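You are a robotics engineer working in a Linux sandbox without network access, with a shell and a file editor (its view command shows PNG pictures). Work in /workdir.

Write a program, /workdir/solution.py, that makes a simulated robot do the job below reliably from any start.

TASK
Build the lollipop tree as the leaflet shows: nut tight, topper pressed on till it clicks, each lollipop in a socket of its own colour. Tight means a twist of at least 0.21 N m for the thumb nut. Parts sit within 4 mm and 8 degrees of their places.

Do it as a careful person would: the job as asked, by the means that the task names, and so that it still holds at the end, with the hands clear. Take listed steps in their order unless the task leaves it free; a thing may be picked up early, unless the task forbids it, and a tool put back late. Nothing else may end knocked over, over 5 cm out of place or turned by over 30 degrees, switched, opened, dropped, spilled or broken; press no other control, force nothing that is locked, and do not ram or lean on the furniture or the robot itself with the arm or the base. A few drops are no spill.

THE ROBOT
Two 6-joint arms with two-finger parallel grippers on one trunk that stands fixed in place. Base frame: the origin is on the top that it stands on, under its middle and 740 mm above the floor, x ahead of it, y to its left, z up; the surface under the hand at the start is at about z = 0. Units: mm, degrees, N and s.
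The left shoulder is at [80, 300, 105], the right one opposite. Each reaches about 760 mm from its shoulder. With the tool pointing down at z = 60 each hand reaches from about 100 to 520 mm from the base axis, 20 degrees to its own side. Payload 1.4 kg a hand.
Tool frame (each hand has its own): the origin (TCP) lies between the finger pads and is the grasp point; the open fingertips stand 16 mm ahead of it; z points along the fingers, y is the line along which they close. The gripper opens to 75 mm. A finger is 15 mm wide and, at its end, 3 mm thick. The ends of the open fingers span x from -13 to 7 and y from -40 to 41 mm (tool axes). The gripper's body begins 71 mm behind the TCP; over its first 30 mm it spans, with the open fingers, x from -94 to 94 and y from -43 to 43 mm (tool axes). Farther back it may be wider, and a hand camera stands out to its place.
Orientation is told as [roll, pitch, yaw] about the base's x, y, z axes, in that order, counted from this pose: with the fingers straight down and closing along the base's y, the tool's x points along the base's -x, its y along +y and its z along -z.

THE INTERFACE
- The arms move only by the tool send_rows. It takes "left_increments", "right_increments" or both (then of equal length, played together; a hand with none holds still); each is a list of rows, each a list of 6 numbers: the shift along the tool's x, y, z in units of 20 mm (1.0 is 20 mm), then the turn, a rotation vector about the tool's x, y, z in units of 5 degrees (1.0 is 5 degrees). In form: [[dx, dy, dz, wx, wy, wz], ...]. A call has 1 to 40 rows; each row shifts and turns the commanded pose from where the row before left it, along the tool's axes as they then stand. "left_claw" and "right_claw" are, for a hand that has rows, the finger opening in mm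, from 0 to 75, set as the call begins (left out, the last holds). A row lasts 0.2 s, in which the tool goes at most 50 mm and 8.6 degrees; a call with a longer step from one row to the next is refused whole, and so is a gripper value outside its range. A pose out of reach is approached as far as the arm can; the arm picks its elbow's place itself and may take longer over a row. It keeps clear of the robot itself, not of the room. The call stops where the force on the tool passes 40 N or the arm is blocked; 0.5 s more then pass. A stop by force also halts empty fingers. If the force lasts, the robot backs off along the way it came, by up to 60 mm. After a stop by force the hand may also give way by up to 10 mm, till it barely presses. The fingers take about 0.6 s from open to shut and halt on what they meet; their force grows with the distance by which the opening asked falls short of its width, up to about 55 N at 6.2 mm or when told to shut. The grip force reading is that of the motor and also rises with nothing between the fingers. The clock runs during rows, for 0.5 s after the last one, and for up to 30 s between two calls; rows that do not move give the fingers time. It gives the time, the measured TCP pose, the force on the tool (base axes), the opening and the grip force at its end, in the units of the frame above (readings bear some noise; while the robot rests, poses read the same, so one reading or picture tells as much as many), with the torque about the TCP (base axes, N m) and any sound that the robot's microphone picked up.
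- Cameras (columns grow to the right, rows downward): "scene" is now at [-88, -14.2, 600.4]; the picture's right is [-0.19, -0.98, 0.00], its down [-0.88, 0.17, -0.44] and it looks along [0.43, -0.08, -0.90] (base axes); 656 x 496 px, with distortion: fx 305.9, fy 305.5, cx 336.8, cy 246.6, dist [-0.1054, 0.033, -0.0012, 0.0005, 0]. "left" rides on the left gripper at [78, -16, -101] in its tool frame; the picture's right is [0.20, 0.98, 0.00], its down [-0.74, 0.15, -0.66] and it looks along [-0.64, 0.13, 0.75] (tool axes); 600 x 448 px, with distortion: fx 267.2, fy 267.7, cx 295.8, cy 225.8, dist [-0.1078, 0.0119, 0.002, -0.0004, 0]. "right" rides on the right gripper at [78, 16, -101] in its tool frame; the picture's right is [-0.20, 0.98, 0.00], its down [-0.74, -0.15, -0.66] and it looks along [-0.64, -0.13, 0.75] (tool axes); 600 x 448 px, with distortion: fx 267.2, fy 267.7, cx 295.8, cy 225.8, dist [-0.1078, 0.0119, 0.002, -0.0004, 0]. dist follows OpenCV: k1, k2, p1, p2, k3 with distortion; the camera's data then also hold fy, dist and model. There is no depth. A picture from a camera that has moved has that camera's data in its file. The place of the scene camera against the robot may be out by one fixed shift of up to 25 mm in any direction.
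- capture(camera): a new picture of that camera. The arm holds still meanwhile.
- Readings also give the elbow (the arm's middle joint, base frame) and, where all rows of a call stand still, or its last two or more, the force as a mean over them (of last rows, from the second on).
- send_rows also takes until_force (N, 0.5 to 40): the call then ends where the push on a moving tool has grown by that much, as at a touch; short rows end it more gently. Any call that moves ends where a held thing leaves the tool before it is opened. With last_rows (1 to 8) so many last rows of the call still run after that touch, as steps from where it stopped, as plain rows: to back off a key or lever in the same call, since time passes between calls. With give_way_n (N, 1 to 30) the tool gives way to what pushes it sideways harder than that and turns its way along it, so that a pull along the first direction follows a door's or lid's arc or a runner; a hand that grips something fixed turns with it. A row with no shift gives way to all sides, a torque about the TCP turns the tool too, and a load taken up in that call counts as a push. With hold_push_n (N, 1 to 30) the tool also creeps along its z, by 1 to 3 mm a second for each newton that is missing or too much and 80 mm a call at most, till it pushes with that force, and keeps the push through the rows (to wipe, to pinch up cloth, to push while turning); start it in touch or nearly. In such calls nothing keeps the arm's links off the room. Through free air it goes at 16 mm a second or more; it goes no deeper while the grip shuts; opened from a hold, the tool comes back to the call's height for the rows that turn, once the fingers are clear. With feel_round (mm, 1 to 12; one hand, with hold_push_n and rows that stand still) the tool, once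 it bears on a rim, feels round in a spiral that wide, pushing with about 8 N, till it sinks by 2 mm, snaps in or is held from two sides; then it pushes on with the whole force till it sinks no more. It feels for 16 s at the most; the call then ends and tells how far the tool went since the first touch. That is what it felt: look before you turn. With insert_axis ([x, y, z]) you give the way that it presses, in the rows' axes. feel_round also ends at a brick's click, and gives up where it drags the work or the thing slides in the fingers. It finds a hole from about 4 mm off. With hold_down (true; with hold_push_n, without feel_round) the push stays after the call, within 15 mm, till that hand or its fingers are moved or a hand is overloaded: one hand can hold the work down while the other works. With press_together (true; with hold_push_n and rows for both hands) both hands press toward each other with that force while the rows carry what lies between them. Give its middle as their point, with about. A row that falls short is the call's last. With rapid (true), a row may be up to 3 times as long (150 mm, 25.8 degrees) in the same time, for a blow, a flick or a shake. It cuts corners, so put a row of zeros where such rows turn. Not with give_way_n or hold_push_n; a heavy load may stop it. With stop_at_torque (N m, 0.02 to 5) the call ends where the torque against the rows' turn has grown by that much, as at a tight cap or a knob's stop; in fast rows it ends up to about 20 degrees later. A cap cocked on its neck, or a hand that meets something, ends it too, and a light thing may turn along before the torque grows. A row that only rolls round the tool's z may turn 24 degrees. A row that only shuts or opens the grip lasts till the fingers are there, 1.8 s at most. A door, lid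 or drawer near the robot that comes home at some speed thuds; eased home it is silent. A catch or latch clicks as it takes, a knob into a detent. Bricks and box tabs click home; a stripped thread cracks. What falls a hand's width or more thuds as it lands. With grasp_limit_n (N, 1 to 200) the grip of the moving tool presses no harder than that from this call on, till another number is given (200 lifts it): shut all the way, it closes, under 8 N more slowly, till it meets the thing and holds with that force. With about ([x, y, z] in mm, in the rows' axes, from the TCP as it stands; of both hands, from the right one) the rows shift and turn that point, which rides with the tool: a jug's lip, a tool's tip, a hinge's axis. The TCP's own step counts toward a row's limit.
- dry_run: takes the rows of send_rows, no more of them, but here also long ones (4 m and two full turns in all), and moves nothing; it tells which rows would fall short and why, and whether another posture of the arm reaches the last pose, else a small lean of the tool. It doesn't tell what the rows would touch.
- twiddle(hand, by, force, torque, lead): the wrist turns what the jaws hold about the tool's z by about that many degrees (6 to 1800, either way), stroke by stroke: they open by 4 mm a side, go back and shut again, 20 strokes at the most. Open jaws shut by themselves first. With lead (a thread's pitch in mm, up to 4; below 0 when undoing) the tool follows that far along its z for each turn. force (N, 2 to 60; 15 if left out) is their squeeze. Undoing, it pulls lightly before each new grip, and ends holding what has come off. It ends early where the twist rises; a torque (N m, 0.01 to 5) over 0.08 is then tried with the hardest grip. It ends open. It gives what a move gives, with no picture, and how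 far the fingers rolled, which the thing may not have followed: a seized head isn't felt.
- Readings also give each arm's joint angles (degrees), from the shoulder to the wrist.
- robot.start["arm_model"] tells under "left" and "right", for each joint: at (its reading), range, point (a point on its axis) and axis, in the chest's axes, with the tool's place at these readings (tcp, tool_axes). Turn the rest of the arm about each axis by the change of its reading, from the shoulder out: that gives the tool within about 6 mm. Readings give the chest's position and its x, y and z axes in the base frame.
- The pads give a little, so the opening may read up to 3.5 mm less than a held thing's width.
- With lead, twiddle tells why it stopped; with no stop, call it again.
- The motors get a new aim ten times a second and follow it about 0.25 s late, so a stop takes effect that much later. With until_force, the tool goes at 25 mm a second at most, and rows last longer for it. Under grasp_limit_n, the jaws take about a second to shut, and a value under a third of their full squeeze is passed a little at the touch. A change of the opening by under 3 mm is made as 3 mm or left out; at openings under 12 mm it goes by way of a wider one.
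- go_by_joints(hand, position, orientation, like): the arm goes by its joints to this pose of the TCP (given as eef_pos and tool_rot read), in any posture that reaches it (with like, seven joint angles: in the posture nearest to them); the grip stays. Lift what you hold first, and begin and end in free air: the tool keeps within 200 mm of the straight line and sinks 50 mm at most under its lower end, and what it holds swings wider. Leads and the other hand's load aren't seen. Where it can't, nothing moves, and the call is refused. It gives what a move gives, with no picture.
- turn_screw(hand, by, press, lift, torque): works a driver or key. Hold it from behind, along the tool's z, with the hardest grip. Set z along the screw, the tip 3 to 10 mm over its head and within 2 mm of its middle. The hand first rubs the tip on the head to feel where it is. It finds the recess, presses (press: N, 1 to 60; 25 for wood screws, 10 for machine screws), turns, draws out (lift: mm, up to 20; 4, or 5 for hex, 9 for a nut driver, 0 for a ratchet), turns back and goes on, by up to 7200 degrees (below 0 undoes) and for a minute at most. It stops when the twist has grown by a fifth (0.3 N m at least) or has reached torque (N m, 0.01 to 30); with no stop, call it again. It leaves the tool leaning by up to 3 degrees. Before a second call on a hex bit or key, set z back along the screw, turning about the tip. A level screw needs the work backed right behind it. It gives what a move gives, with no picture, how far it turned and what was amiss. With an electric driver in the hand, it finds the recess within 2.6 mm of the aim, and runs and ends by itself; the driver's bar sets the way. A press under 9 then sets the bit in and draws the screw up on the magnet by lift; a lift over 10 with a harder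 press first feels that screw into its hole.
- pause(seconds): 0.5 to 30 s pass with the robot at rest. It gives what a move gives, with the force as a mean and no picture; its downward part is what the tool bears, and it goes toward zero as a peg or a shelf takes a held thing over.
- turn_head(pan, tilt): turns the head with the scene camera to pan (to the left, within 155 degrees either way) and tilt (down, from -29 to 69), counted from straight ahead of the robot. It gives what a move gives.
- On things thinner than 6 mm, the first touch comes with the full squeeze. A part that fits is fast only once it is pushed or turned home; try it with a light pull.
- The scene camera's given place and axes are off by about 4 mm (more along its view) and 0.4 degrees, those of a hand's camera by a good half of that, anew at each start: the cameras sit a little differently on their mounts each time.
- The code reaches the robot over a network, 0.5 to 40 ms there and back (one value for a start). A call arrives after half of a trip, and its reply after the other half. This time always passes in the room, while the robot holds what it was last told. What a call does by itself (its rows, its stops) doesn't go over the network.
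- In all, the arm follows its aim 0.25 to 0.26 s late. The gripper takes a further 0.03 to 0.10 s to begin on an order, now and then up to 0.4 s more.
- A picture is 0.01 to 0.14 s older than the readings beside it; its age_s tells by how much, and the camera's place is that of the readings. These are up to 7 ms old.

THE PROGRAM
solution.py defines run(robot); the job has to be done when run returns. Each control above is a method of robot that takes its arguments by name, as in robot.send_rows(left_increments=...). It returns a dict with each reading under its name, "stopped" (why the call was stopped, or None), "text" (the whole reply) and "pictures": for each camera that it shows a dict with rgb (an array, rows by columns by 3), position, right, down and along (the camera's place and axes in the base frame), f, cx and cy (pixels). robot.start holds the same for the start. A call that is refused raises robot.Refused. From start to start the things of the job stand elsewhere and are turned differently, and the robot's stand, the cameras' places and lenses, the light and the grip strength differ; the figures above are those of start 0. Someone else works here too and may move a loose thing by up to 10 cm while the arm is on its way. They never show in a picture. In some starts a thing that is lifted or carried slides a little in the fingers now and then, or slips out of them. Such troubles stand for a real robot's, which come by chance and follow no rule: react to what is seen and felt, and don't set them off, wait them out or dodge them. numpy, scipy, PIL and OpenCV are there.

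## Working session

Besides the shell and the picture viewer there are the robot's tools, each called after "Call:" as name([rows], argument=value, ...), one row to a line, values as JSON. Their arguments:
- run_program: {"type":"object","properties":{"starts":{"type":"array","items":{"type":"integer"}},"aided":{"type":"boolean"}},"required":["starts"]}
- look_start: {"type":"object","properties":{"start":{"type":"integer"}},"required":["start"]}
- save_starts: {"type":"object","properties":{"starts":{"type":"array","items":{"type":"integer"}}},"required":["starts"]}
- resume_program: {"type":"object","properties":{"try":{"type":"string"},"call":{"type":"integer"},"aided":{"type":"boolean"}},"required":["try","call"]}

Start 0 reads:
clock: 0.0
left_eef_pos: [397.5, 297.2, 113.8]
left_tool_rot: [-0.1, 1.2, 0.1]
left_wrist_force: [-0.3, -0.4, -0.3]
left_wrist_torque: [0.02, -0.01, 0.03]
left_opening: 75.0
left_grip_force: 0.1
left_joint angles: [0.3, 25.7, 0.0, 75.7, 79.8, 89.9, 0.4]
left_elbow: [195.0, 299.2, 343.0]
right_eef_pos: [397.3, -297.2, 120.7]
right_tool_rot: [0.2, 1.8, 0.0]
right_wrist_force: [-1.2, 0.2, -0.3]
right_wrist_torque: [0.0, 0.01, -0.01]
right_opening: 75.0
right_grip_force: 0.0
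right_joint angles: [0.3, 26.4, 0.0, 73.4, 82.1, 89.7, 0.3]
right_elbow: [197.0, -299.1, 342.1]
chest position: [0.1, 0.1, 105.1]
chest axes: [[1.0, 0.0, 0.0], [0.0, 1.0, 0.0], [0.0, 0.0, 1.0]]
head pan, tilt: [-11.1, 64.0]
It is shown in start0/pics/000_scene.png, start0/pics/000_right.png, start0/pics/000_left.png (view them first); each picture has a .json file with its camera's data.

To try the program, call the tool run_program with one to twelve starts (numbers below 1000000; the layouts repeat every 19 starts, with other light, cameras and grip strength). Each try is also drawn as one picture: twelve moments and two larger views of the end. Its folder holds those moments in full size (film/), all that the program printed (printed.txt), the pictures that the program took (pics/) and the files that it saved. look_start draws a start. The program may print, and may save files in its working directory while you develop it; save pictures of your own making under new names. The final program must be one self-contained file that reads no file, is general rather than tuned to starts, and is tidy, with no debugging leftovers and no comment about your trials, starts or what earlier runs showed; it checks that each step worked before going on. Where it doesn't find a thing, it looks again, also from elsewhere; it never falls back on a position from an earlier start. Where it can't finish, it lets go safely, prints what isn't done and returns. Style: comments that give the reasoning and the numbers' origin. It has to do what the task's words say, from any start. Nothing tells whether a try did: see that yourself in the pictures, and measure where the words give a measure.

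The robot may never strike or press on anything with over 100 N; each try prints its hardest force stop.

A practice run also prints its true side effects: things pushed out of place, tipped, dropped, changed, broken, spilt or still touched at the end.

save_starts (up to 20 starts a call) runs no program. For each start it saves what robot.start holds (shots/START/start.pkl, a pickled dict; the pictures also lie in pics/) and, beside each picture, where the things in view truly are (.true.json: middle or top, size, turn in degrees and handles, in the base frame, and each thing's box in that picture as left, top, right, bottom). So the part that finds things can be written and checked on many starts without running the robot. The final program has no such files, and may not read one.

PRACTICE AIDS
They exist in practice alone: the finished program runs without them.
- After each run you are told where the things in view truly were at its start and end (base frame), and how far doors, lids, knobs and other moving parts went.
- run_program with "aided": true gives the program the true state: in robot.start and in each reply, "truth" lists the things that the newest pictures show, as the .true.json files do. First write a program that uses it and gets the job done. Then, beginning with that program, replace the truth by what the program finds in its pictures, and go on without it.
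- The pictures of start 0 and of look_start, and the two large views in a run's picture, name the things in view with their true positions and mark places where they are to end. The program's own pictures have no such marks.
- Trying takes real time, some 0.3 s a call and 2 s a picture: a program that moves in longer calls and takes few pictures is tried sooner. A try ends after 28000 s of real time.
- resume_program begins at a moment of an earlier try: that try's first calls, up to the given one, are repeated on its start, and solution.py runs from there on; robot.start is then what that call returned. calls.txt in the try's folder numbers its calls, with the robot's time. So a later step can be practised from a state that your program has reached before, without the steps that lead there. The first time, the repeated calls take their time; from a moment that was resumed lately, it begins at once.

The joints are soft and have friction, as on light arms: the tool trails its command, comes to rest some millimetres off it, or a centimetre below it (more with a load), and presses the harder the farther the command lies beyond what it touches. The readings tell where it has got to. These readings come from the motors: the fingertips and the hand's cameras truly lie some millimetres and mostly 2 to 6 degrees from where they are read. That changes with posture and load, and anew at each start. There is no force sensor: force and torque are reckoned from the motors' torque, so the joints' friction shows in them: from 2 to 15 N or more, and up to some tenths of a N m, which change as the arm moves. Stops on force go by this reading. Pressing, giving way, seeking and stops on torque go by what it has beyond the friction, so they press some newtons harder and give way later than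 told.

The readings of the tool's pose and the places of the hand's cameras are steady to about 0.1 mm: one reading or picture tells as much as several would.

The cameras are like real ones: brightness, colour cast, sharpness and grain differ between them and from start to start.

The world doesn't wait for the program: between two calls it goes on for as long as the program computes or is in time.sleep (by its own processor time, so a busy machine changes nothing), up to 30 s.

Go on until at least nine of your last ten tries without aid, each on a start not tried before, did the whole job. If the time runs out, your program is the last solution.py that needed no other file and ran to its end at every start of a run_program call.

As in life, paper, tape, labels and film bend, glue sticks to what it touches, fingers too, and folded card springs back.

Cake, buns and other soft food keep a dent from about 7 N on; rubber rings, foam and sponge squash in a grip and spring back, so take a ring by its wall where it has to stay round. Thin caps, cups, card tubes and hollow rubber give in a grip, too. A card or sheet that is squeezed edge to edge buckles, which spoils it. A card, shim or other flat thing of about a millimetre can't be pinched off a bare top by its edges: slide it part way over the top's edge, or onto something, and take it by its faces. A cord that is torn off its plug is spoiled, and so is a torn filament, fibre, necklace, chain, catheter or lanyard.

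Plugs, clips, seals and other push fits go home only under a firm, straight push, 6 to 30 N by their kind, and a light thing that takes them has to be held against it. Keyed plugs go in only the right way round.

```bash
cd /workdir; ls -laR . | head -50; cat start0/pics/*.json; nproc; python3 -V
```

```text
.:
total 16
drwxr-xr-x  4 agent agent 4096 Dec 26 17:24 .
drwxr-xr-x 22 root  root  4096 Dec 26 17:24 ..
drwxr-xr-x  2 agent agent 4096 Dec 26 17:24 pics
drwxr-xr-x  3 agent agent 4096 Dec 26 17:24 start0

./pics:
total 8
drwxr-xr-x 2 agent agent 4096 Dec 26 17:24 .
drwxr-xr-x 4 agent agent 4096 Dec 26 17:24 ..

./start0:
total 12
drwxr-xr-x 3 agent agent 4096 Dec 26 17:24 .
drwxr-xr-x 4 agent agent 4096 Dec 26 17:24 ..
drwxr-xr-x 2 agent agent 4096 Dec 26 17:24 pics

./start0/pics:
total 1032
drwxr-xr-x 2 agent agent   4096 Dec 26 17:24 .
drwxr-xr-x 3 agent agent   4096 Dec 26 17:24 ..
-rw-r--r-- 1 agent agent    271 Jan  1  1970 000_left.json
-rw-r--r-- 1 agent agent 312105 Jan  1  1970 000_left.png
-rw-r--r-- 1 agent agent    275 Jan  1  1970 000_right.json
-rw-r--r-- 1 agent agent 286934 Jan  1  1970 000_right.png
-rw-r--r-- 1 agent agent    274 Jan  1  1970 000_scene.json
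-rw-r--r-- 1 agent agent 428838 Jan  1  1970 000_scene.png
{"position": [321.9, 281.6, 216.1], "right": [-0.2043, 0.9789, 0.0025], "down": [0.7511, 0.1551, 0.6417], "along": [0.6277, 0.133, -0.767], "f": 267.2, "cx": 295.8, "cy": 225.8, "fy": 267.7, "dist": [-0.1078, 0.0119, 0.002, -0.0004, 0], "model": "radial", "age_s": 0.023}{"position": [322.0, -281.3, 222.9], "right": [0.202, 0.9793, -0.0008], "down": [0.7578, -0.1558, 0.6336], "along": [0.6204, -0.1286, -0.7737], "f": 267.2, "cx": 295.8, "cy": 225.8, "fy": 267.7, "dist": [-0.1078, 0.0119, 0.002, -0.0004, 0], "model": "radial", "age_s": 0.032}{"position": [-88.0, -14.2, 600.4], "right": [-0.1929, -0.9812, 0.0], "down": [-0.8822, 0.1734, -0.4377], "along": [0.4295, -0.0844, -0.8991], "f": 305.9, "cx": 336.8, "cy": 246.6, "fy": 305.5, "dist": [-0.1054, 0.033, -0.0012, 0.0005, 0], "model": "radial", "age_s": 0.022}2
Python 3.13.15
```

View /workdir/start0/pics/000_scene.png

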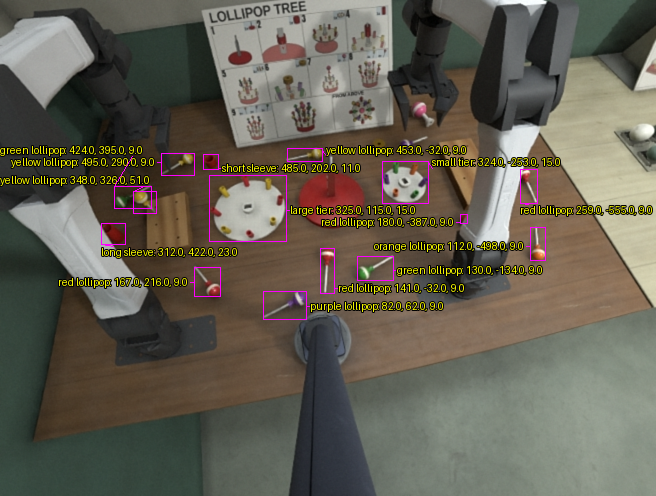

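View /workdir/start0/pics/000_left.png

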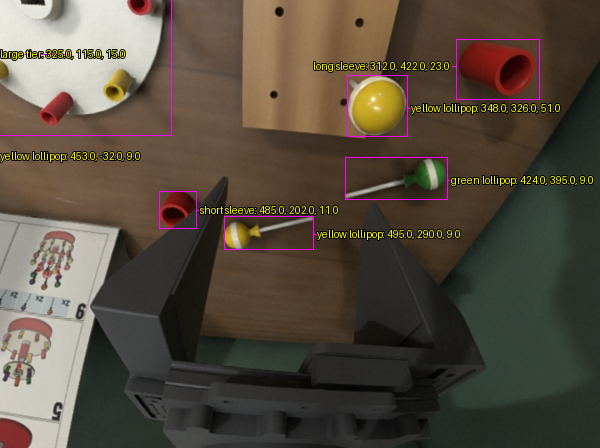

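View /workdir/start0/pics/000_right.png

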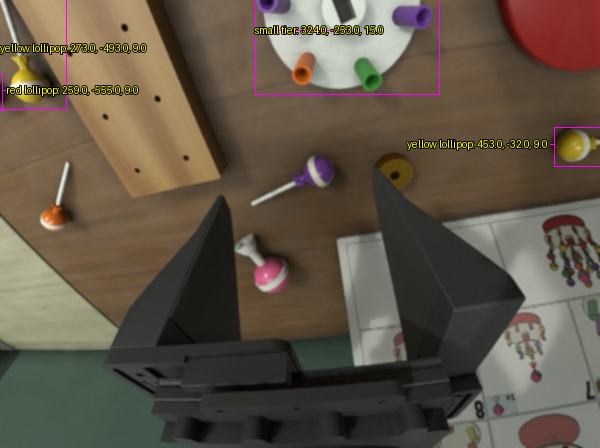

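Call:
save_starts(starts=[0,1,2,3,4,5,6,7,8,9,10,11,12,13,14,15,16,17,18])

```text
shots/0: start.pkl, pics/000_scene.true.json, pics/000_right.true.json, pics/000_left.true.json
shots/1: start.pkl, pics/000_scene.true.json, pics/000_right.true.json, pics/000_left.true.json
shots/2: start.pkl, pics/000_scene.true.json, pics/000_right.true.json, pics/000_left.true.json
shots/3: start.pkl, pics/000_scene.true.json, pics/000_right.true.json, pics/000_left.true.json
shots/4: start.pkl, pics/000_scene.true.json, pics/000_right.true.json, pics/000_left.true.json
shots/5: start.pkl, pics/000_scene.true.json, pics/000_right.true.json, pics/000_left.true.json
shots/6: start.pkl, pics/000_scene.true.json, pics/000_right.true.json, pics/000_left.true.json
shots/7: start.pkl, pics/000_scene.true.json, pics/000_right.true.json, pics/000_left.true.json
shots/8: start.pkl, pics/000_scene.true.json, pics/000_right.true.json, pics/000_left.true.json
shots/9: start.pkl, pics/000_scene.true.json, pics/000_right.true.json, pics/000_left.true.json
shots/10: start.pkl, pics/000_scene.true.json, pics/000_right.true.json, pics/000_left.true.json
shots/11: start.pkl, pics/000_scene.true.json, pics/000_right.true.json, pics/000_left.true.json
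shots/12: start.pkl, pics/000_scene.true.json, pics/000_right.true.json, pics/000_left.true.json
shots/13: start.pkl, pics/000_scene.true.json, pics/000_right.true.json, pics/000_left.true.json
shots/14: start.pkl, pics/000_scene.true.json, pics/000_right.true.json, pics/000_left.true.json
shots/15: start.pkl, pics/000_scene.true.json, pics/000_right.true.json, pics/000_left.true.json
shots/16: start.pkl, pics/000_scene.true.json, pics/000_right.true.json, pics/000_left.true.json
shots/17: start.pkl, pics/000_scene.true.json, pics/000_right.true.json, pics/000_left.true.json
shots/18: start.pkl, pics/000_scene.true.json, pics/000_right.true.json, pics/000_left.true.json
```

```bash
cd /workdir; ls shots/0 shots/0/pics; cat shots/0/pics/000_scene.true.json; echo; cat shots/0/pics/000_right.true.json; echo; python3 -c "
import pickle
s=pickle.load(open('shots/0/start.pkl','rb'))
for k,v in s.items():
    if k=='pictures':
        for c,p in v.items():
            print(c,{a:(b if a!='rgb' else b.shape) for a,b in p.items()})
    else: print(k,':',v)
"; pip list 2>/dev/null
```

```text
shots/0:
pics
start.pkl

shots/0/pics:
000_left.json
000_left.png
000_left.true.json
000_right.json
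000_right.png
000_right.true.json
000_scene.json
000_scene.png
000_scene.true.json
{"time_s": 0.0, "things": [{"name": "short sleeve", "centre": [485.0, 202.0, 11.0], "size": [29.0, 28.0, 22.0], "yaw": -13.0, "tilt": 0, "foot_top_z": [0.0, 22.0], "box": [203, 154, 218, 169]}, {"name": "long sleeve", "centre": [312.0, 422.0, 23.0], "size": [29.0, 28.0, 45.0], "yaw": -7.0, "tilt": 0, "foot_top_z": [0.0, 45.0], "box": [101, 223, 125, 244]}, {"name": "large tier", "centre": [325.0, 115.0, 15.0], "size": [167.0, 167.0, 30.0], "yaw": -89.0, "tilt": 0, "foot_top_z": [0.0, 30.0], "box": [209, 175, 286, 241]}, {"name": "small tier", "centre": [324.0, -253.0, 15.0], "size": [107.0, 104.0, 30.0], "yaw": 13.0, "tilt": 0, "foot_top_z": [0.0, 30.0], "box": [382, 161, 428, 203]}, {"name": "red lollipop", "centre": [141.0, -32.0, 9.0], "size": [27.0, 27.0, 90.0], "yaw": 76.0, "tilt": 81, "foot_top_z": [-12.0, 29.0], "box": [320, 248, 334, 293]}, {"name": "yellow lollipop", "centre": [273.0, -493.0, 9.0], "size": [27.0, 27.0, 90.0], "yaw": 78.0, "tilt": 81, "foot_top_z": [-12.0, 29.0]}, {"name": "red lollipop", "centre": [259.0, -555.0, 9.0], "size": [27.0, 27.0, 90.0], "yaw": 91.0, "tilt": 81, "foot_top_z": [-12.0, 29.0], "box": [520, 169, 537, 203]}, {"name": "yellow lollipop", "centre": [348.0, 326.0, 51.0], "size": [27.0, 27.0, 90.0], "yaw": 108.0, "tilt": 0, "foot_top_z": [6.0, 97.0], "box": [133, 191, 156, 213]}, {"name": "red lollipop", "centre": [180.0, -387.0, 9.0], "size": [27.0, 27.0, 90.0], "yaw": 151.0, "tilt": 81, "foot_top_z": [-12.0, 29.0], "box": [460, 214, 467, 223]}, {"name": "yellow lollipop", "centre": [453.0, -32.0, 9.0], "size": [27.0, 27.0, 90.0], "yaw": -5.0, "tilt": 81, "foot_top_z": [-12.0, 29.0], "box": [287, 148, 322, 161]}, {"name": "red lollipop", "centre":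 [167.0, 216.0, 9.0], "size": [27.0, 27.0, 90.0], "yaw": -56.0, "tilt": 81, "foot_top_z": [-12.0, 29.0], "box": [194, 267, 220, 296]}, {"name": "yellow lollipop", "centre": [495.0, 290.0, 9.0], "size": [27.0, 27.0, 90.0], "yaw": 19.0, "tilt": 81, "foot_top_z": [-12.0, 29.0], "box": [161, 153, 194, 175]}, {"name": "green lollipop", "centre": [130.0, -134.0, 9.0], "size": [27.0, 27.0, 90.0], "yaw": -158.0, "tilt": 81, "foot_top_z": [-12.0, 29.0], "box": [357, 256, 393, 280]}, {"name": "purple lollipop", "centre": [82.0, 62.0, 9.0], "size": [27.0, 27.0, 90.0], "yaw": 15.0, "tilt": 81, "foot_top_z": [-12.0, 29.0], "box": [263, 291, 306, 319]}, {"name": "orange lollipop", "centre": [112.0, -498.0, 9.0], "size": [27.0, 27.0, 90.0], "yaw": -120.0, "tilt": 81, "foot_top_z": [-12.0, 29.0], "box": [530, 227, 545, 260]}, {"name": "green lollipop", "centre": [424.0, 395.0, 9.0], "size": [27.0, 27.0, 90.0], "yaw": -146.0, "tilt": 81, "foot_top_z": [-12.0, 29.0], "box": [114, 186, 151, 208]}]}
{"time_s": 0.0, "things": [{"name": "short sleeve", "centre": [485.0, 202.0, 11.0], "size": [29.0, 28.0, 22.0], "yaw": -13.0, "tilt": 0, "foot_top_z": [0.0, 22.0]}, {"name": "long sleeve", "centre": [312.0, 422.0, 23.0], "size": [29.0, 28.0, 45.0], "yaw": -7.0, "tilt": 0, "foot_top_z": [0.0, 45.0]}, {"name": "large tier", "centre": [325.0, 115.0, 15.0], "size": [167.0, 167.0, 30.0], "yaw": -89.0, "tilt": 0, "foot_top_z": [0.0, 30.0]}, {"name": "small tier", "centre": [324.0, -253.0, 15.0], "size": [107.0, 104.0, 30.0], "yaw": 13.0, "tilt": 0, "foot_top_z": [0.0, 30.0], "box": [255, -36, 439, 94]}, {"name": "red lollipop", "centre": [141.0, -32.0, 9.0], "size": [27.0, 27.0, 90.0], "yaw": 76.0, "tilt": 81, "foot_top_z": [-12.0, 29.0]}, {"name": "yellow lollipop", "centre": [273.0, -493.0, 9.0], "size":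 [27.0, 27.0, 90.0], "yaw": 78.0, "tilt": 81, "foot_top_z": [-12.0, 29.0], "box": [-16, -14, 66, 109]}, {"name": "red lollipop", "centre": [259.0, -555.0, 9.0], "size": [27.0, 27.0, 90.0], "yaw": 91.0, "tilt": 81, "foot_top_z": [-12.0, 29.0], "box": [-26, 74, 2, 111]}, {"name": "yellow lollipop", "centre": [348.0, 326.0, 51.0], "size": [27.0, 27.0, 90.0], "yaw": 108.0, "tilt": 0, "foot_top_z": [6.0, 97.0]}, {"name": "red lollipop", "centre": [180.0, -387.0, 9.0], "size": [27.0, 27.0, 90.0], "yaw": 151.0, "tilt": 81, "foot_top_z": [-12.0, 29.0]}, {"name": "yellow lollipop", "centre": [453.0, -32.0, 9.0], "size": [27.0, 27.0, 90.0], "yaw": -5.0, "tilt": 81, "foot_top_z": [-12.0, 29.0], "box": [554, 127, 621, 166]}, {"name": "red lollipop", "centre": [167.0, 216.0, 9.0], "size": [27.0, 27.0, 90.0], "yaw": -56.0, "tilt": 81, "foot_top_z": [-12.0, 29.0]}, {"name": "yellow lollipop", "centre": [495.0, 290.0, 9.0], "size": [27.0, 27.0, 90.0], "yaw": 19.0, "tilt": 81, "foot_top_z": [-12.0, 29.0]}, {"name": "green lollipop", "centre": [130.0, -134.0, 9.0], "size": [27.0, 27.0, 90.0], "yaw": -158.0, "tilt": 81, "foot_top_z": [-12.0, 29.0]}, {"name": "purple lollipop", "centre": [82.0, 62.0, 9.0], "size": [27.0, 27.0, 90.0], "yaw": 15.0, "tilt": 81, "foot_top_z": [-12.0, 29.0]}, {"name": "orange lollipop", "centre": [112.0, -498.0, 9.0], "size": [27.0, 27.0, 90.0], "yaw": -120.0, "tilt": 81, "foot_top_z": [-12.0, 29.0]}, {"name": "green lollipop", "centre": [424.0, 395.0, 9.0], "size": [27.0, 27.0, 90.0], "yaw": -146.0, "tilt": 81, "foot_top_z": [-12.0, 29.0]}]}
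stopped : None
text : clock: 0.0
left_eef_pos: [397.5, 297.2, 113.8]
left_tool_rot: [-0.1, 1.2, 0.1]
left_wrist_force: [-0.3, -0.4, -0.3]
left_wrist_torque: [0.02, -0.01, 0.03]
left_opening: 75.0
left_grip_force: 0.1
left_joint angles: [0.3, 25.7, 0.0, 75.7, 79.8, 89.9, 0.4]
left_elbow: [195.0, 299.2, 343.0]
right_eef_pos: [397.3, -297.2, 120.7]
right_tool_rot: [0.2, 1.8, 0.0]
right_wrist_force: [-1.2, 0.2, -0.3]
right_wrist_torque: [0.0, 0.01, -0.01]
right_opening: 75.0
right_grip_force: 0.0
right_joint angles: [0.3, 26.4, 0.0, 73.4, 82.1, 89.7, 0.3]
right_elbow: [197.0, -299.1, 342.1]
chest position: [0.1, 0.1, 105.1]
chest axes: [[1.0, 0.0, 0.0], [0.0, 1.0, 0.0], [0.0, 0.0, 1.0]]
head pan, tilt: [-11.1, 64.0]
clock : 0.0
left_eef_pos : [397.5, 297.2, 113.8]
left_tool_rot : [-0.1, 1.2, 0.1]
left_wrist_force : [-0.3, -0.4, -0.3]
left_wrist_torque : [0.02, -0.01, 0.03]
left_opening : 75.0
left_grip_force : 0.1
left_joint angles : [0.3, 25.7, 0.0, 75.7, 79.8, 89.9, 0.4]
left_elbow : [195.0, 299.2, 343.0]
right_eef_pos : [397.3, -297.2, 120.7]
right_tool_rot : [0.2, 1.8, 0.0]
right_wrist_force : [-1.2, 0.2, -0.3]
right_wrist_torque : [0.0, 0.01, -0.01]
right_opening : 75.0
right_grip_force : 0.0
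right_joint angles : [0.3, 26.4, 0.0, 73.4, 82.1, 89.7, 0.3]
right_elbow : [197.0, -299.1, 342.1]
chest position : [0.1, 0.1, 105.1]
chest axes : [[1.0, 0.0, 0.0], [0.0, 1.0, 0.0], [0.0, 0.0, 1.0]]
head pan, tilt : [-11.1, 64.0]
scene {'position': array([-88. , -14.2, 600.4]), 'right': array([-0.1929, -0.9812,  0.    ]), 'down': array([-0.8822,  0.1734, -0.4377]), 'along': array([ 0.4295, -0.0844, -0.8991]), 'f': 305.9, 'cx': 336.8, 'cy': 246.6, 'fy': 305.5, 'dist': array([-0.1054,  0.033 , -0.0012,  0.0005,  0.    ]), 'model': 'radial', 'age_s': 0.022, 'rgb': (496, 656, 3)}
right {'position': array([ 322. , -281.3,  222.9]), 'right': array([ 2.020e-01,  9.793e-01, -8.000e-04]), 'down': array([ 0.7578, -0.1558,  0.6336]), 'along': array([ 0.6204, -0.1286, -0.7737]), 'f': 267.2, 'cx': 295.8, 'cy': 225.8, 'fy': 267.7, 'dist': array([-0.1078,  0.0119,  0.002 , -0.0004,  0.    ]), 'model': 'radial', 'age_s': 0.032, 'rgb': (448, 600, 3)}
left {'position': array([321.9, 281.6, 216.1]), 'right': array([-0.2043,  0.9789,  0.0025]), 'down': array([0.7511, 0.1551, 0.6417]), 'along': array([ 0.6277,  0.133 , -0.767 ]), 'f': 267.2, 'cx': 295.8, 'cy': 225.8, 'fy': 267.7, 'dist': array([-0.1078,  0.0119,  0.002 , -0.0004,  0.    ]), 'model': 'radial', 'age_s': 0.023, 'rgb': (448, 600, 3)}
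arm_model : {'left': {'at': [0.35, 25.73, 0.0, 75.72, 79.76, 89.87, 0.4], 'range': [[-148.0, 173.0], [-88.0, 118.0], [0.0, 0.0], [2.0, 175.0], [-88.0, 88.0], [2.0, 178.0], [-118.0, 118.0]], 'point': [[60.0, 300.0, -40.9], [80.0, 299.9, 0.0], [80.0, 299.9, 0.0], [194.6, 299.2, 237.9], [446.6, 297.6, 248.1], [484.6, 297.4, 173.2], [444.3, 297.6, 138.8]], 'axis': [[0.0, 0.0, -1.0], [0.006, 1.0, 0.0], [0.0, 0.0, 0.0], [0.006, 1.0, 0.0], [0.006, 1.0, 0.0], [0.9998, -0.006, -0.021], [0.0211, 0.0022, 0.9998]], 'slides': [False, False, False, False, False, False, False], 'tcp': [397.6, 297.3, 8.7], 'tool_axes': [[-0.9998, -0.0009, 0.0211], [-0.001, 1.0, -0.0021], [-0.0211, -0.0022, -0.9998]]}, 'right': {'at': [0.31, 26.35, 0.0, 73.36, 82.05, 89.75, 0.3], 'range': [[-148.0, 173.0], [-88.0, 118.0], [0.0, 0.0], [2.0, 175.0], [-88.0, 88.0], [2.0, 178.0], [-118.0, 118.0]], 'point': [[60.0, -300.0, -40.9], [80.0, -299.9, 0.0], [80.0, -299.9, 0.0], [197.2, -299.2, 236.6], [448.8, -297.8, 254.4], [486.0, -297.7, 179.2], [445.4, -297.7, 145.1]], 'axis': [[0.0, 0.0, 1.0], [-0.0055, 1.0, 0.0], [0.0, 0.0, 0.0], [-0.0055, 1.0, 0.0], [-0.0055, 1.0, 0.0], [-0.9995, -0.0055, 0.0308], [-0.0309, 0.0042, -0.9995]], 'slides': [False, False, False, False, False, False, False], 'tcp': [397.4, -297.2, 15.6], 'tool_axes': [[-0.9995, -0.0002, 0.0309], [-0.0001, 1.0, 0.0042], [-0.0309, 0.0042, -0.9995]]}}
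```

```bash
cd /workdir; python3 -c "
from PIL import Image
ims=[Image.open(f'shots/{i}/pics/000_scene.png') for i in range(19)]
for k in range(0,19,6):
    sub=ims[k:k+6]
    W=Image.new('RGB',(656*3,496*2))
    for j,im in enumerate(sub): W.paste(im,((j%3)*656,(j//3)*496))
    W.save(f'/tmp/m{k//6}.png')
"; python3 -c "import cv2,scipy,numpy,PIL; print(cv2.__version__,scipy.__version__,numpy.__version__,PIL.__version__)"; python3 -c "import matplotlib" ; python3 -c "import sklearn"; python3 -c "import torch"; python3 -c "import mujoco"; which gcc g++ cc; free -g
```

```text
4.12.0 1.16.1 2.3.5 12.3.0
               total        used        free      shared  buff/cache   available
Mem:               3           0           3           0           0           3
Swap:              0           0           0Traceback (most recent call last):
  File "<string>", line 1, in <module>
    import matplotlib
ModuleNotFoundError: No module named 'matplotlib'
Traceback (most recent call last):
  File "<string>", line 1, in <module>
    import sklearn
ModuleNotFoundError: No module named 'sklearn'
Traceback (most recent call last):
  File "<string>", line 1, in <module>
    import torch
ModuleNotFoundError: No module named 'torch'
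which: no gcc in (/usr/local/sbin:/usr/local/bin:/usr/sbin:/usr/bin:/sbin:/bin)
which: no g++ in (/usr/local/sbin:/usr/local/bin:/usr/sbin:/usr/bin:/sbin:/bin)
which: no cc in (/usr/local/sbin:/usr/local/bin:/usr/sbin:/usr/bin:/sbin:/bin)
```

View /tmp/m0.png

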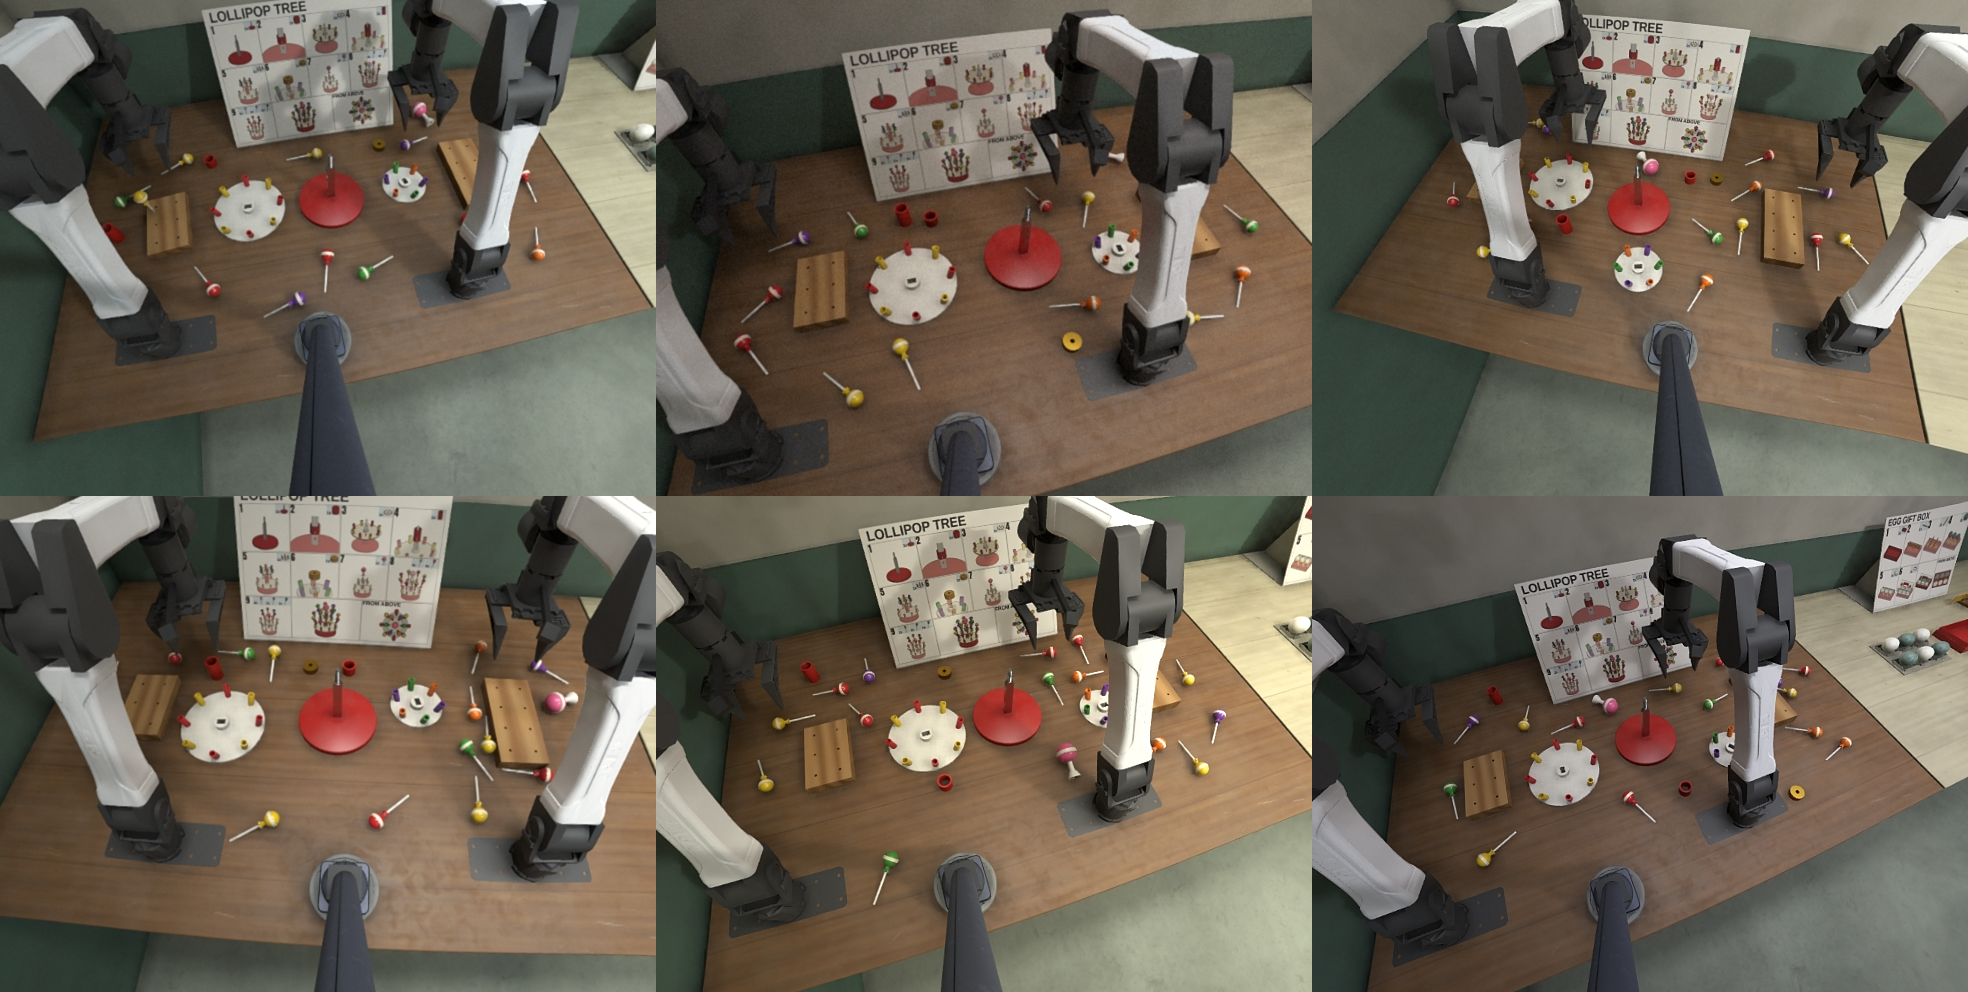

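View /tmp/m1.png

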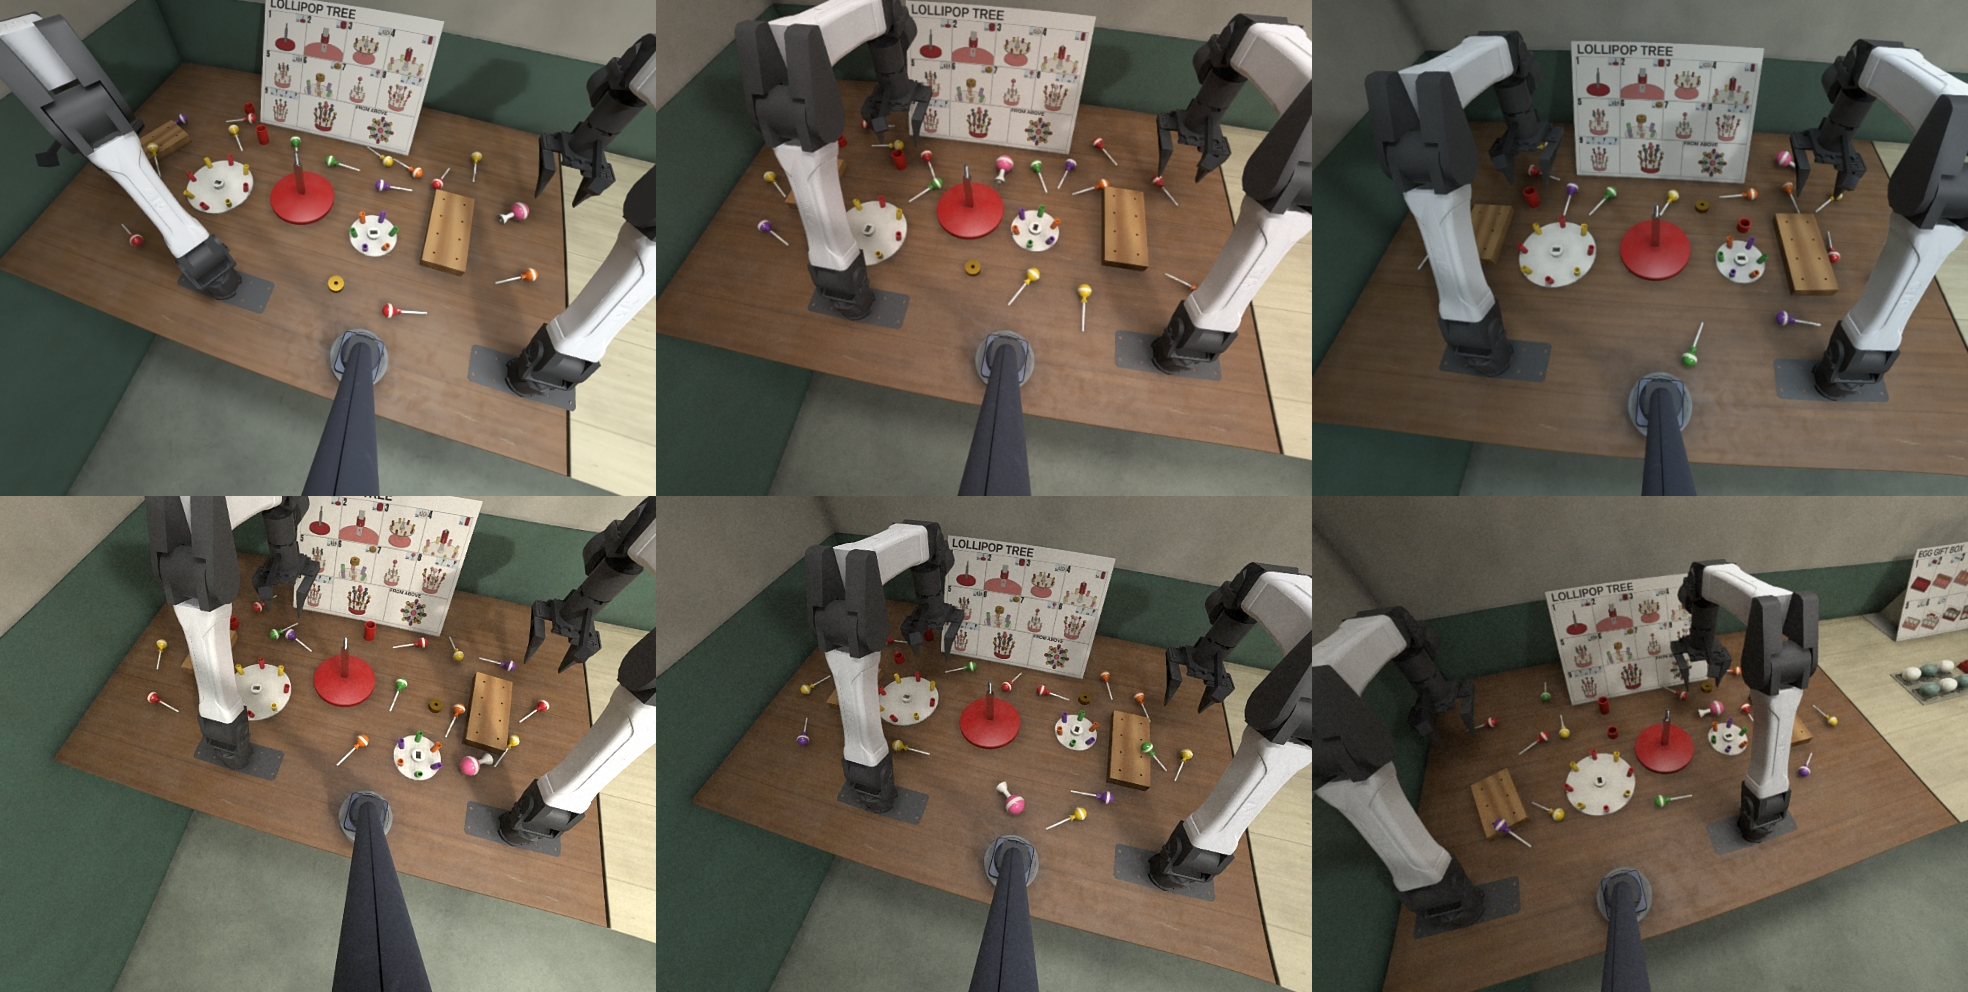

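View /tmp/m2.png

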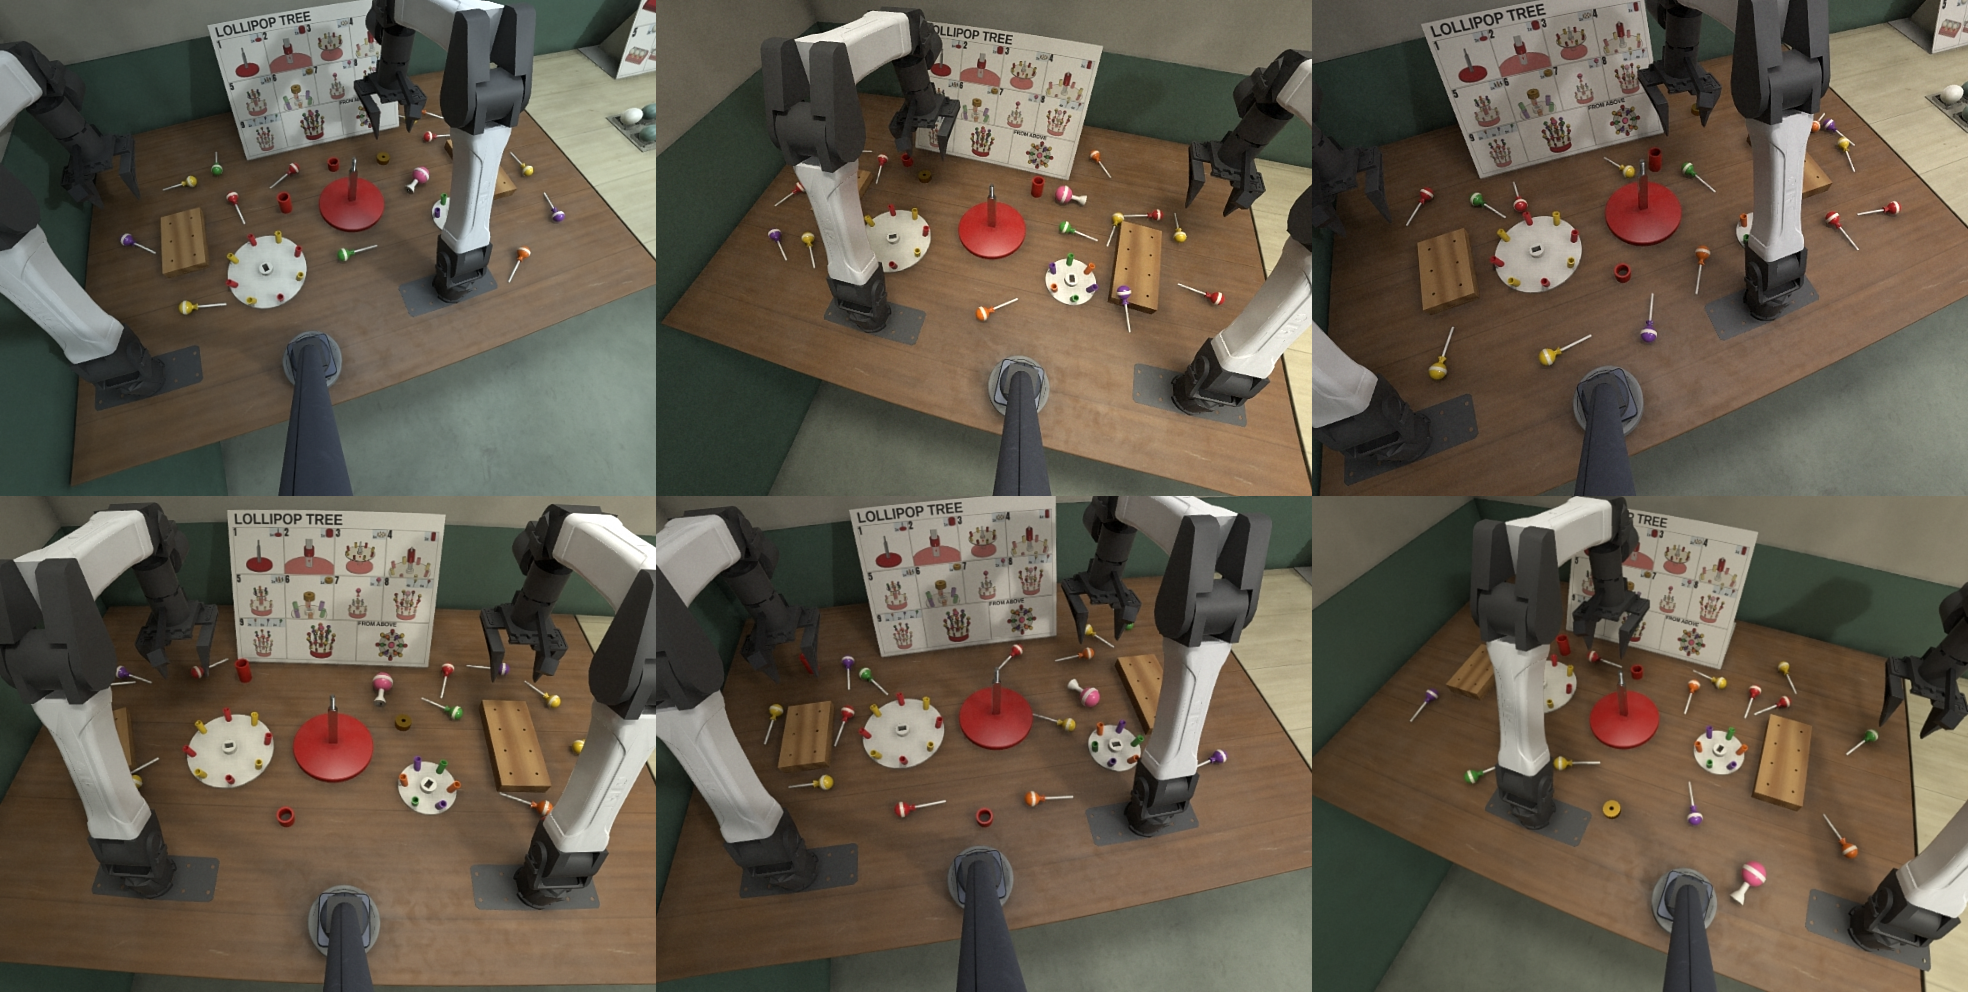

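```bash
cd /workdir; python3 -c "
import json,collections,pickle
by=collections.defaultdict(list)
for i in range(19):
    t=json.load(open(f'shots/{i}/pics/000_scene.true.json'))['things']
    for x in t: by[x['name'] if 'lollipop' not in x['name'] else 'lolli'].append((i,x))
for n,l in by.items():
    print(n,len(l))
    if n!='lolli':
        for i,x in l: print('   ',i,x['centre'],x['size'],x['yaw'],x['tilt'],{k:v for k,v in x.items() if k not in ('name','centre','size','yaw','tilt','box','foot_top_z')})
    else:
        import numpy as np
        c=np.array([x['centre'] for i,x in l]); print(c.min(0),c.max(0)); print(collections.Counter(x['tilt'] for i,x in l))
        print([(i,x['centre']) for i,x in l if x['tilt']<50])
"
```

```text
short sleeve 19
    0 [485.0, 202.0, 11.0] [29.0, 28.0, 22.0] -13.0 0 {}
    1 [444.0, -15.0, 11.0] [29.0, 28.0, 22.0] 132.0 0 {}
    2 [425.0, 16.0, 11.0] [29.0, 28.0, 22.0] 164.0 0 {}
    3 [441.0, 7.0, 11.0] [29.0, 28.0, 22.0] 8.0 0 {}
    4 [194.0, -10.0, 11.0] [29.0, 28.0, 22.0] -178.0 0 {}
    5 [153.0, -207.0, 11.0] [29.0, 28.0, 22.0] -40.0 0 {}
    6 [560.0, 486.0, 11.0] [29.0, 28.0, 22.0] -179.0 0 {}
    7 [469.0, 509.0, 11.0] [29.0, 28.0, 22.0] 121.0 0 {}
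    8 [385.0, -169.0, 11.0] [29.0, 28.0, 22.0] -16.0 0 {}
    9 [417.0, 474.0, 11.0] [29.0, 28.0, 22.0] -165.0 0 {}
    10 [460.0, 441.0, 11.0] [29.0, 28.0, 22.0] 121.0 0 {}
    11 [390.0, -58.0, 11.0] [29.0, 28.0, 22.0] 7.0 0 {}
    12 [435.0, -169.0, 11.0] [29.0, 28.0, 22.0] 145.0 0 {}
    13 [468.0, 395.0, 11.0] [29.0, 28.0, 22.0] -61.0 0 {}
    14 [199.0, -92.0, 11.0] [29.0, 28.0, 22.0] -46.0 0 {}
    15 [165.0, 99.0, 11.0] [29.0, 28.0, 22.0] -73.0 0 {}
    16 [104.0, -21.0, 11.0] [29.0, 28.0, 22.0] 68.0 0 {}
    17 [446.0, 247.0, 11.0] [29.0, 28.0, 22.0] -78.0 0 {}
    18 [200.0, 148.0, 11.0] [29.0, 28.0, 22.0] -70.0 0 {}
long sleeve 19
    0 [312.0, 422.0, 23.0] [29.0, 28.0, 45.0] -7.0 0 {}
    1 [458.0, 39.0, 23.0] [29.0, 28.0, 45.0] 174.0 0 {}
    2 [223.0, 279.0, 23.0] [29.0, 28.0, 45.0] -40.0 0 {}
    3 [417.0, 288.0, 23.0] [29.0, 28.0, 45.0] -114.0 0 {}
    4 [559.0, 236.0, 23.0] [29.0, 28.0, 45.0] 157.0 0 {}
    5 [585.0, 162.0, 23.0] [29.0, 28.0, 45.0] -142.0 0 {}
    6 [460.0, 394.0, 23.0] [29.0, 28.0, 45.0] 104.0 0 {}
    7 [417.0, 323.0, 23.0] [29.0, 28.0, 45.0] 100.0 0 {}
    8 [425.0, 320.0, 23.0] [29.0, 28.0, 45.0] -93.0 0 {}
    9 [471.0, 99.0, 23.0] [29.0, 28.0, 45.0] 82.0 0 {}
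    10 [575.0, 394.0, 23.0] [29.0, 28.0, 45.0] 111.0 0 {}
    11 [481.0, -52.0, 23.0] [29.0, 28.0, 45.0] 132.0 0 {}
    12 [347.0, -29.0, 23.0] [29.0, 28.0, 45.0] 94.0 0 {}
    13 [446.0, 48.0, 23.0] [29.0, 28.0, 45.0] 111.0 0 {}
    14 [420.0, -243.0, 23.0] [29.0, 28.0, 45.0] -91.0 0 {}
    15 [486.0, 220.0, 23.0] [29.0, 28.0, 45.0] -73.0 0 {}
    16 [516.0, 321.0, 23.0] [29.0, 28.0, 45.0] -75.0 0 {}
    17 [460.0, 448.0, 23.0] [29.0, 28.0, 45.0] -34.0 0 {}
    18 [466.0, 299.0, 23.0] [29.0, 28.0, 45.0] -71.0 0 {}
large tier 19
    0 [325.0, 115.0, 15.0] [167.0, 167.0, 30.0] -89.0 0 {}
    1 [302.0, 40.0, 15.0] [167.0, 167.0, 30.0] -90.0 0 {}
    2 [348.0, 337.0, 15.0] [167.0, 167.0, 30.0] -89.0 0 {}
    3 [292.0, 247.0, 15.0] [167.0, 167.0, 30.0] -87.0 0 {}
    4 [312.0, 3.0, 15.0] [167.0, 167.0, 30.0] 93.0 0 {}
    5 [294.0, 34.0, 15.0] [167.0, 167.0, 30.0] 179.0 0 {}
    6 [285.0, 433.0, 15.0] [167.0, 167.0, 30.0] -86.0 0 {}
    7 [220.0, 332.0, 15.0] [167.0, 167.0, 30.0] 174.0 0 {}
    8 [289.0, 232.0, 15.0] [167.0, 167.0, 30.0] -88.0 0 {}
    9 [228.0, 321.0, 15.0] [167.0, 167.0, 30.0] -78.0 0 {}
    10 [327.0, 355.0, 15.0] [167.0, 167.0, 30.0] -91.0 0 {}
    11 [258.0, 0.0, 15.0] [167.0, 167.0, 30.0] 1.0 0 {}
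    12 [206.0, 44.0, 15.0] [167.0, 167.0, 30.0] -168.0 0 {}
    13 [234.0, 330.0, 15.0] [167.0, 167.0, 30.0] -65.0 0 {}
    14 [302.0, 40.0, 15.0] [167.0, 167.0, 30.0] -90.0 0 {}
    15 [302.0, 219.0, 15.0] [167.0, 167.0, 30.0] -78.0 0 {}
    16 [308.0, 114.0, 15.0] [167.0, 167.0, 30.0] -89.0 0 {}
    17 [337.0, 445.0, 15.0] [167.0, 167.0, 30.0] -87.0 0 {}
    18 [281.0, 334.0, 15.0] [167.0, 167.0, 30.0] 79.0 0 {}
small tier 19
    0 [324.0, -253.0, 15.0] [107.0, 104.0, 30.0] 13.0 0 {}
    1 [279.0, -363.0, 15.0] [107.0, 104.0, 30.0] -2.0 0 {}
    2 [157.0, 93.0, 15.0] [107.0, 104.0, 30.0] 105.0 0 {}
    3 [357.0, -130.0, 15.0] [107.0, 104.0, 30.0] -166.0 0 {}
    4 [271.0, -388.0, 15.0] [107.0, 104.0, 30.0] -88.0 0 {}
    5 [210.0, -355.0, 15.0] [107.0, 104.0, 30.0] 35.0 0 {}
    6 [264.0, 41.0, 15.0] [107.0, 104.0, 30.0] -70.0 0 {}
    7 [285.0, -24.0, 15.0] [107.0, 104.0, 30.0] -10.0 0 {}
    8 [295.0, -155.0, 15.0] [107.0, 104.0, 30.0] -89.0 0 {}
    9 [161.0, -80.0, 15.0] [107.0, 104.0, 30.0] 9.0 0 {}
    10 [341.0, -86.0, 15.0] [107.0, 104.0, 30.0] 173.0 0 {}
    11 [297.0, -347.0, 15.0] [107.0, 104.0, 30.0] -87.0 0 {}
    12 [212.0, -390.0, 15.0] [107.0, 104.0, 30.0] 14.0 0 {}
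    13 [229.0, -63.0, 15.0] [107.0, 104.0, 30.0] -167.0 0 {}
    14 [182.0, -371.0, 15.0] [107.0, 104.0, 30.0] 98.0 0 {}
    15 [232.0, -144.0, 15.0] [107.0, 104.0, 30.0] -38.0 0 {}
    16 [207.0, -295.0, 15.0] [107.0, 104.0, 30.0] 89.0 0 {}
    17 [302.0, 13.0, 15.0] [107.0, 104.0, 30.0] 165.0 0 {}
    18 [292.0, -72.0, 15.0] [107.0, 104.0, 30.0] 150.0 0 {}
lolli 228
[  53. -679.    8.] [619. 678.  51.]
Counter({81: 200, 82: 21, 61: 3, 0: 1, 89: 1, 3: 1, 5: 1})
[(0, [348.0, 326.0, 51.0]), (13, [324.0, 480.0, 51.0]), (15, [289.0, 483.0, 51.0])]
```

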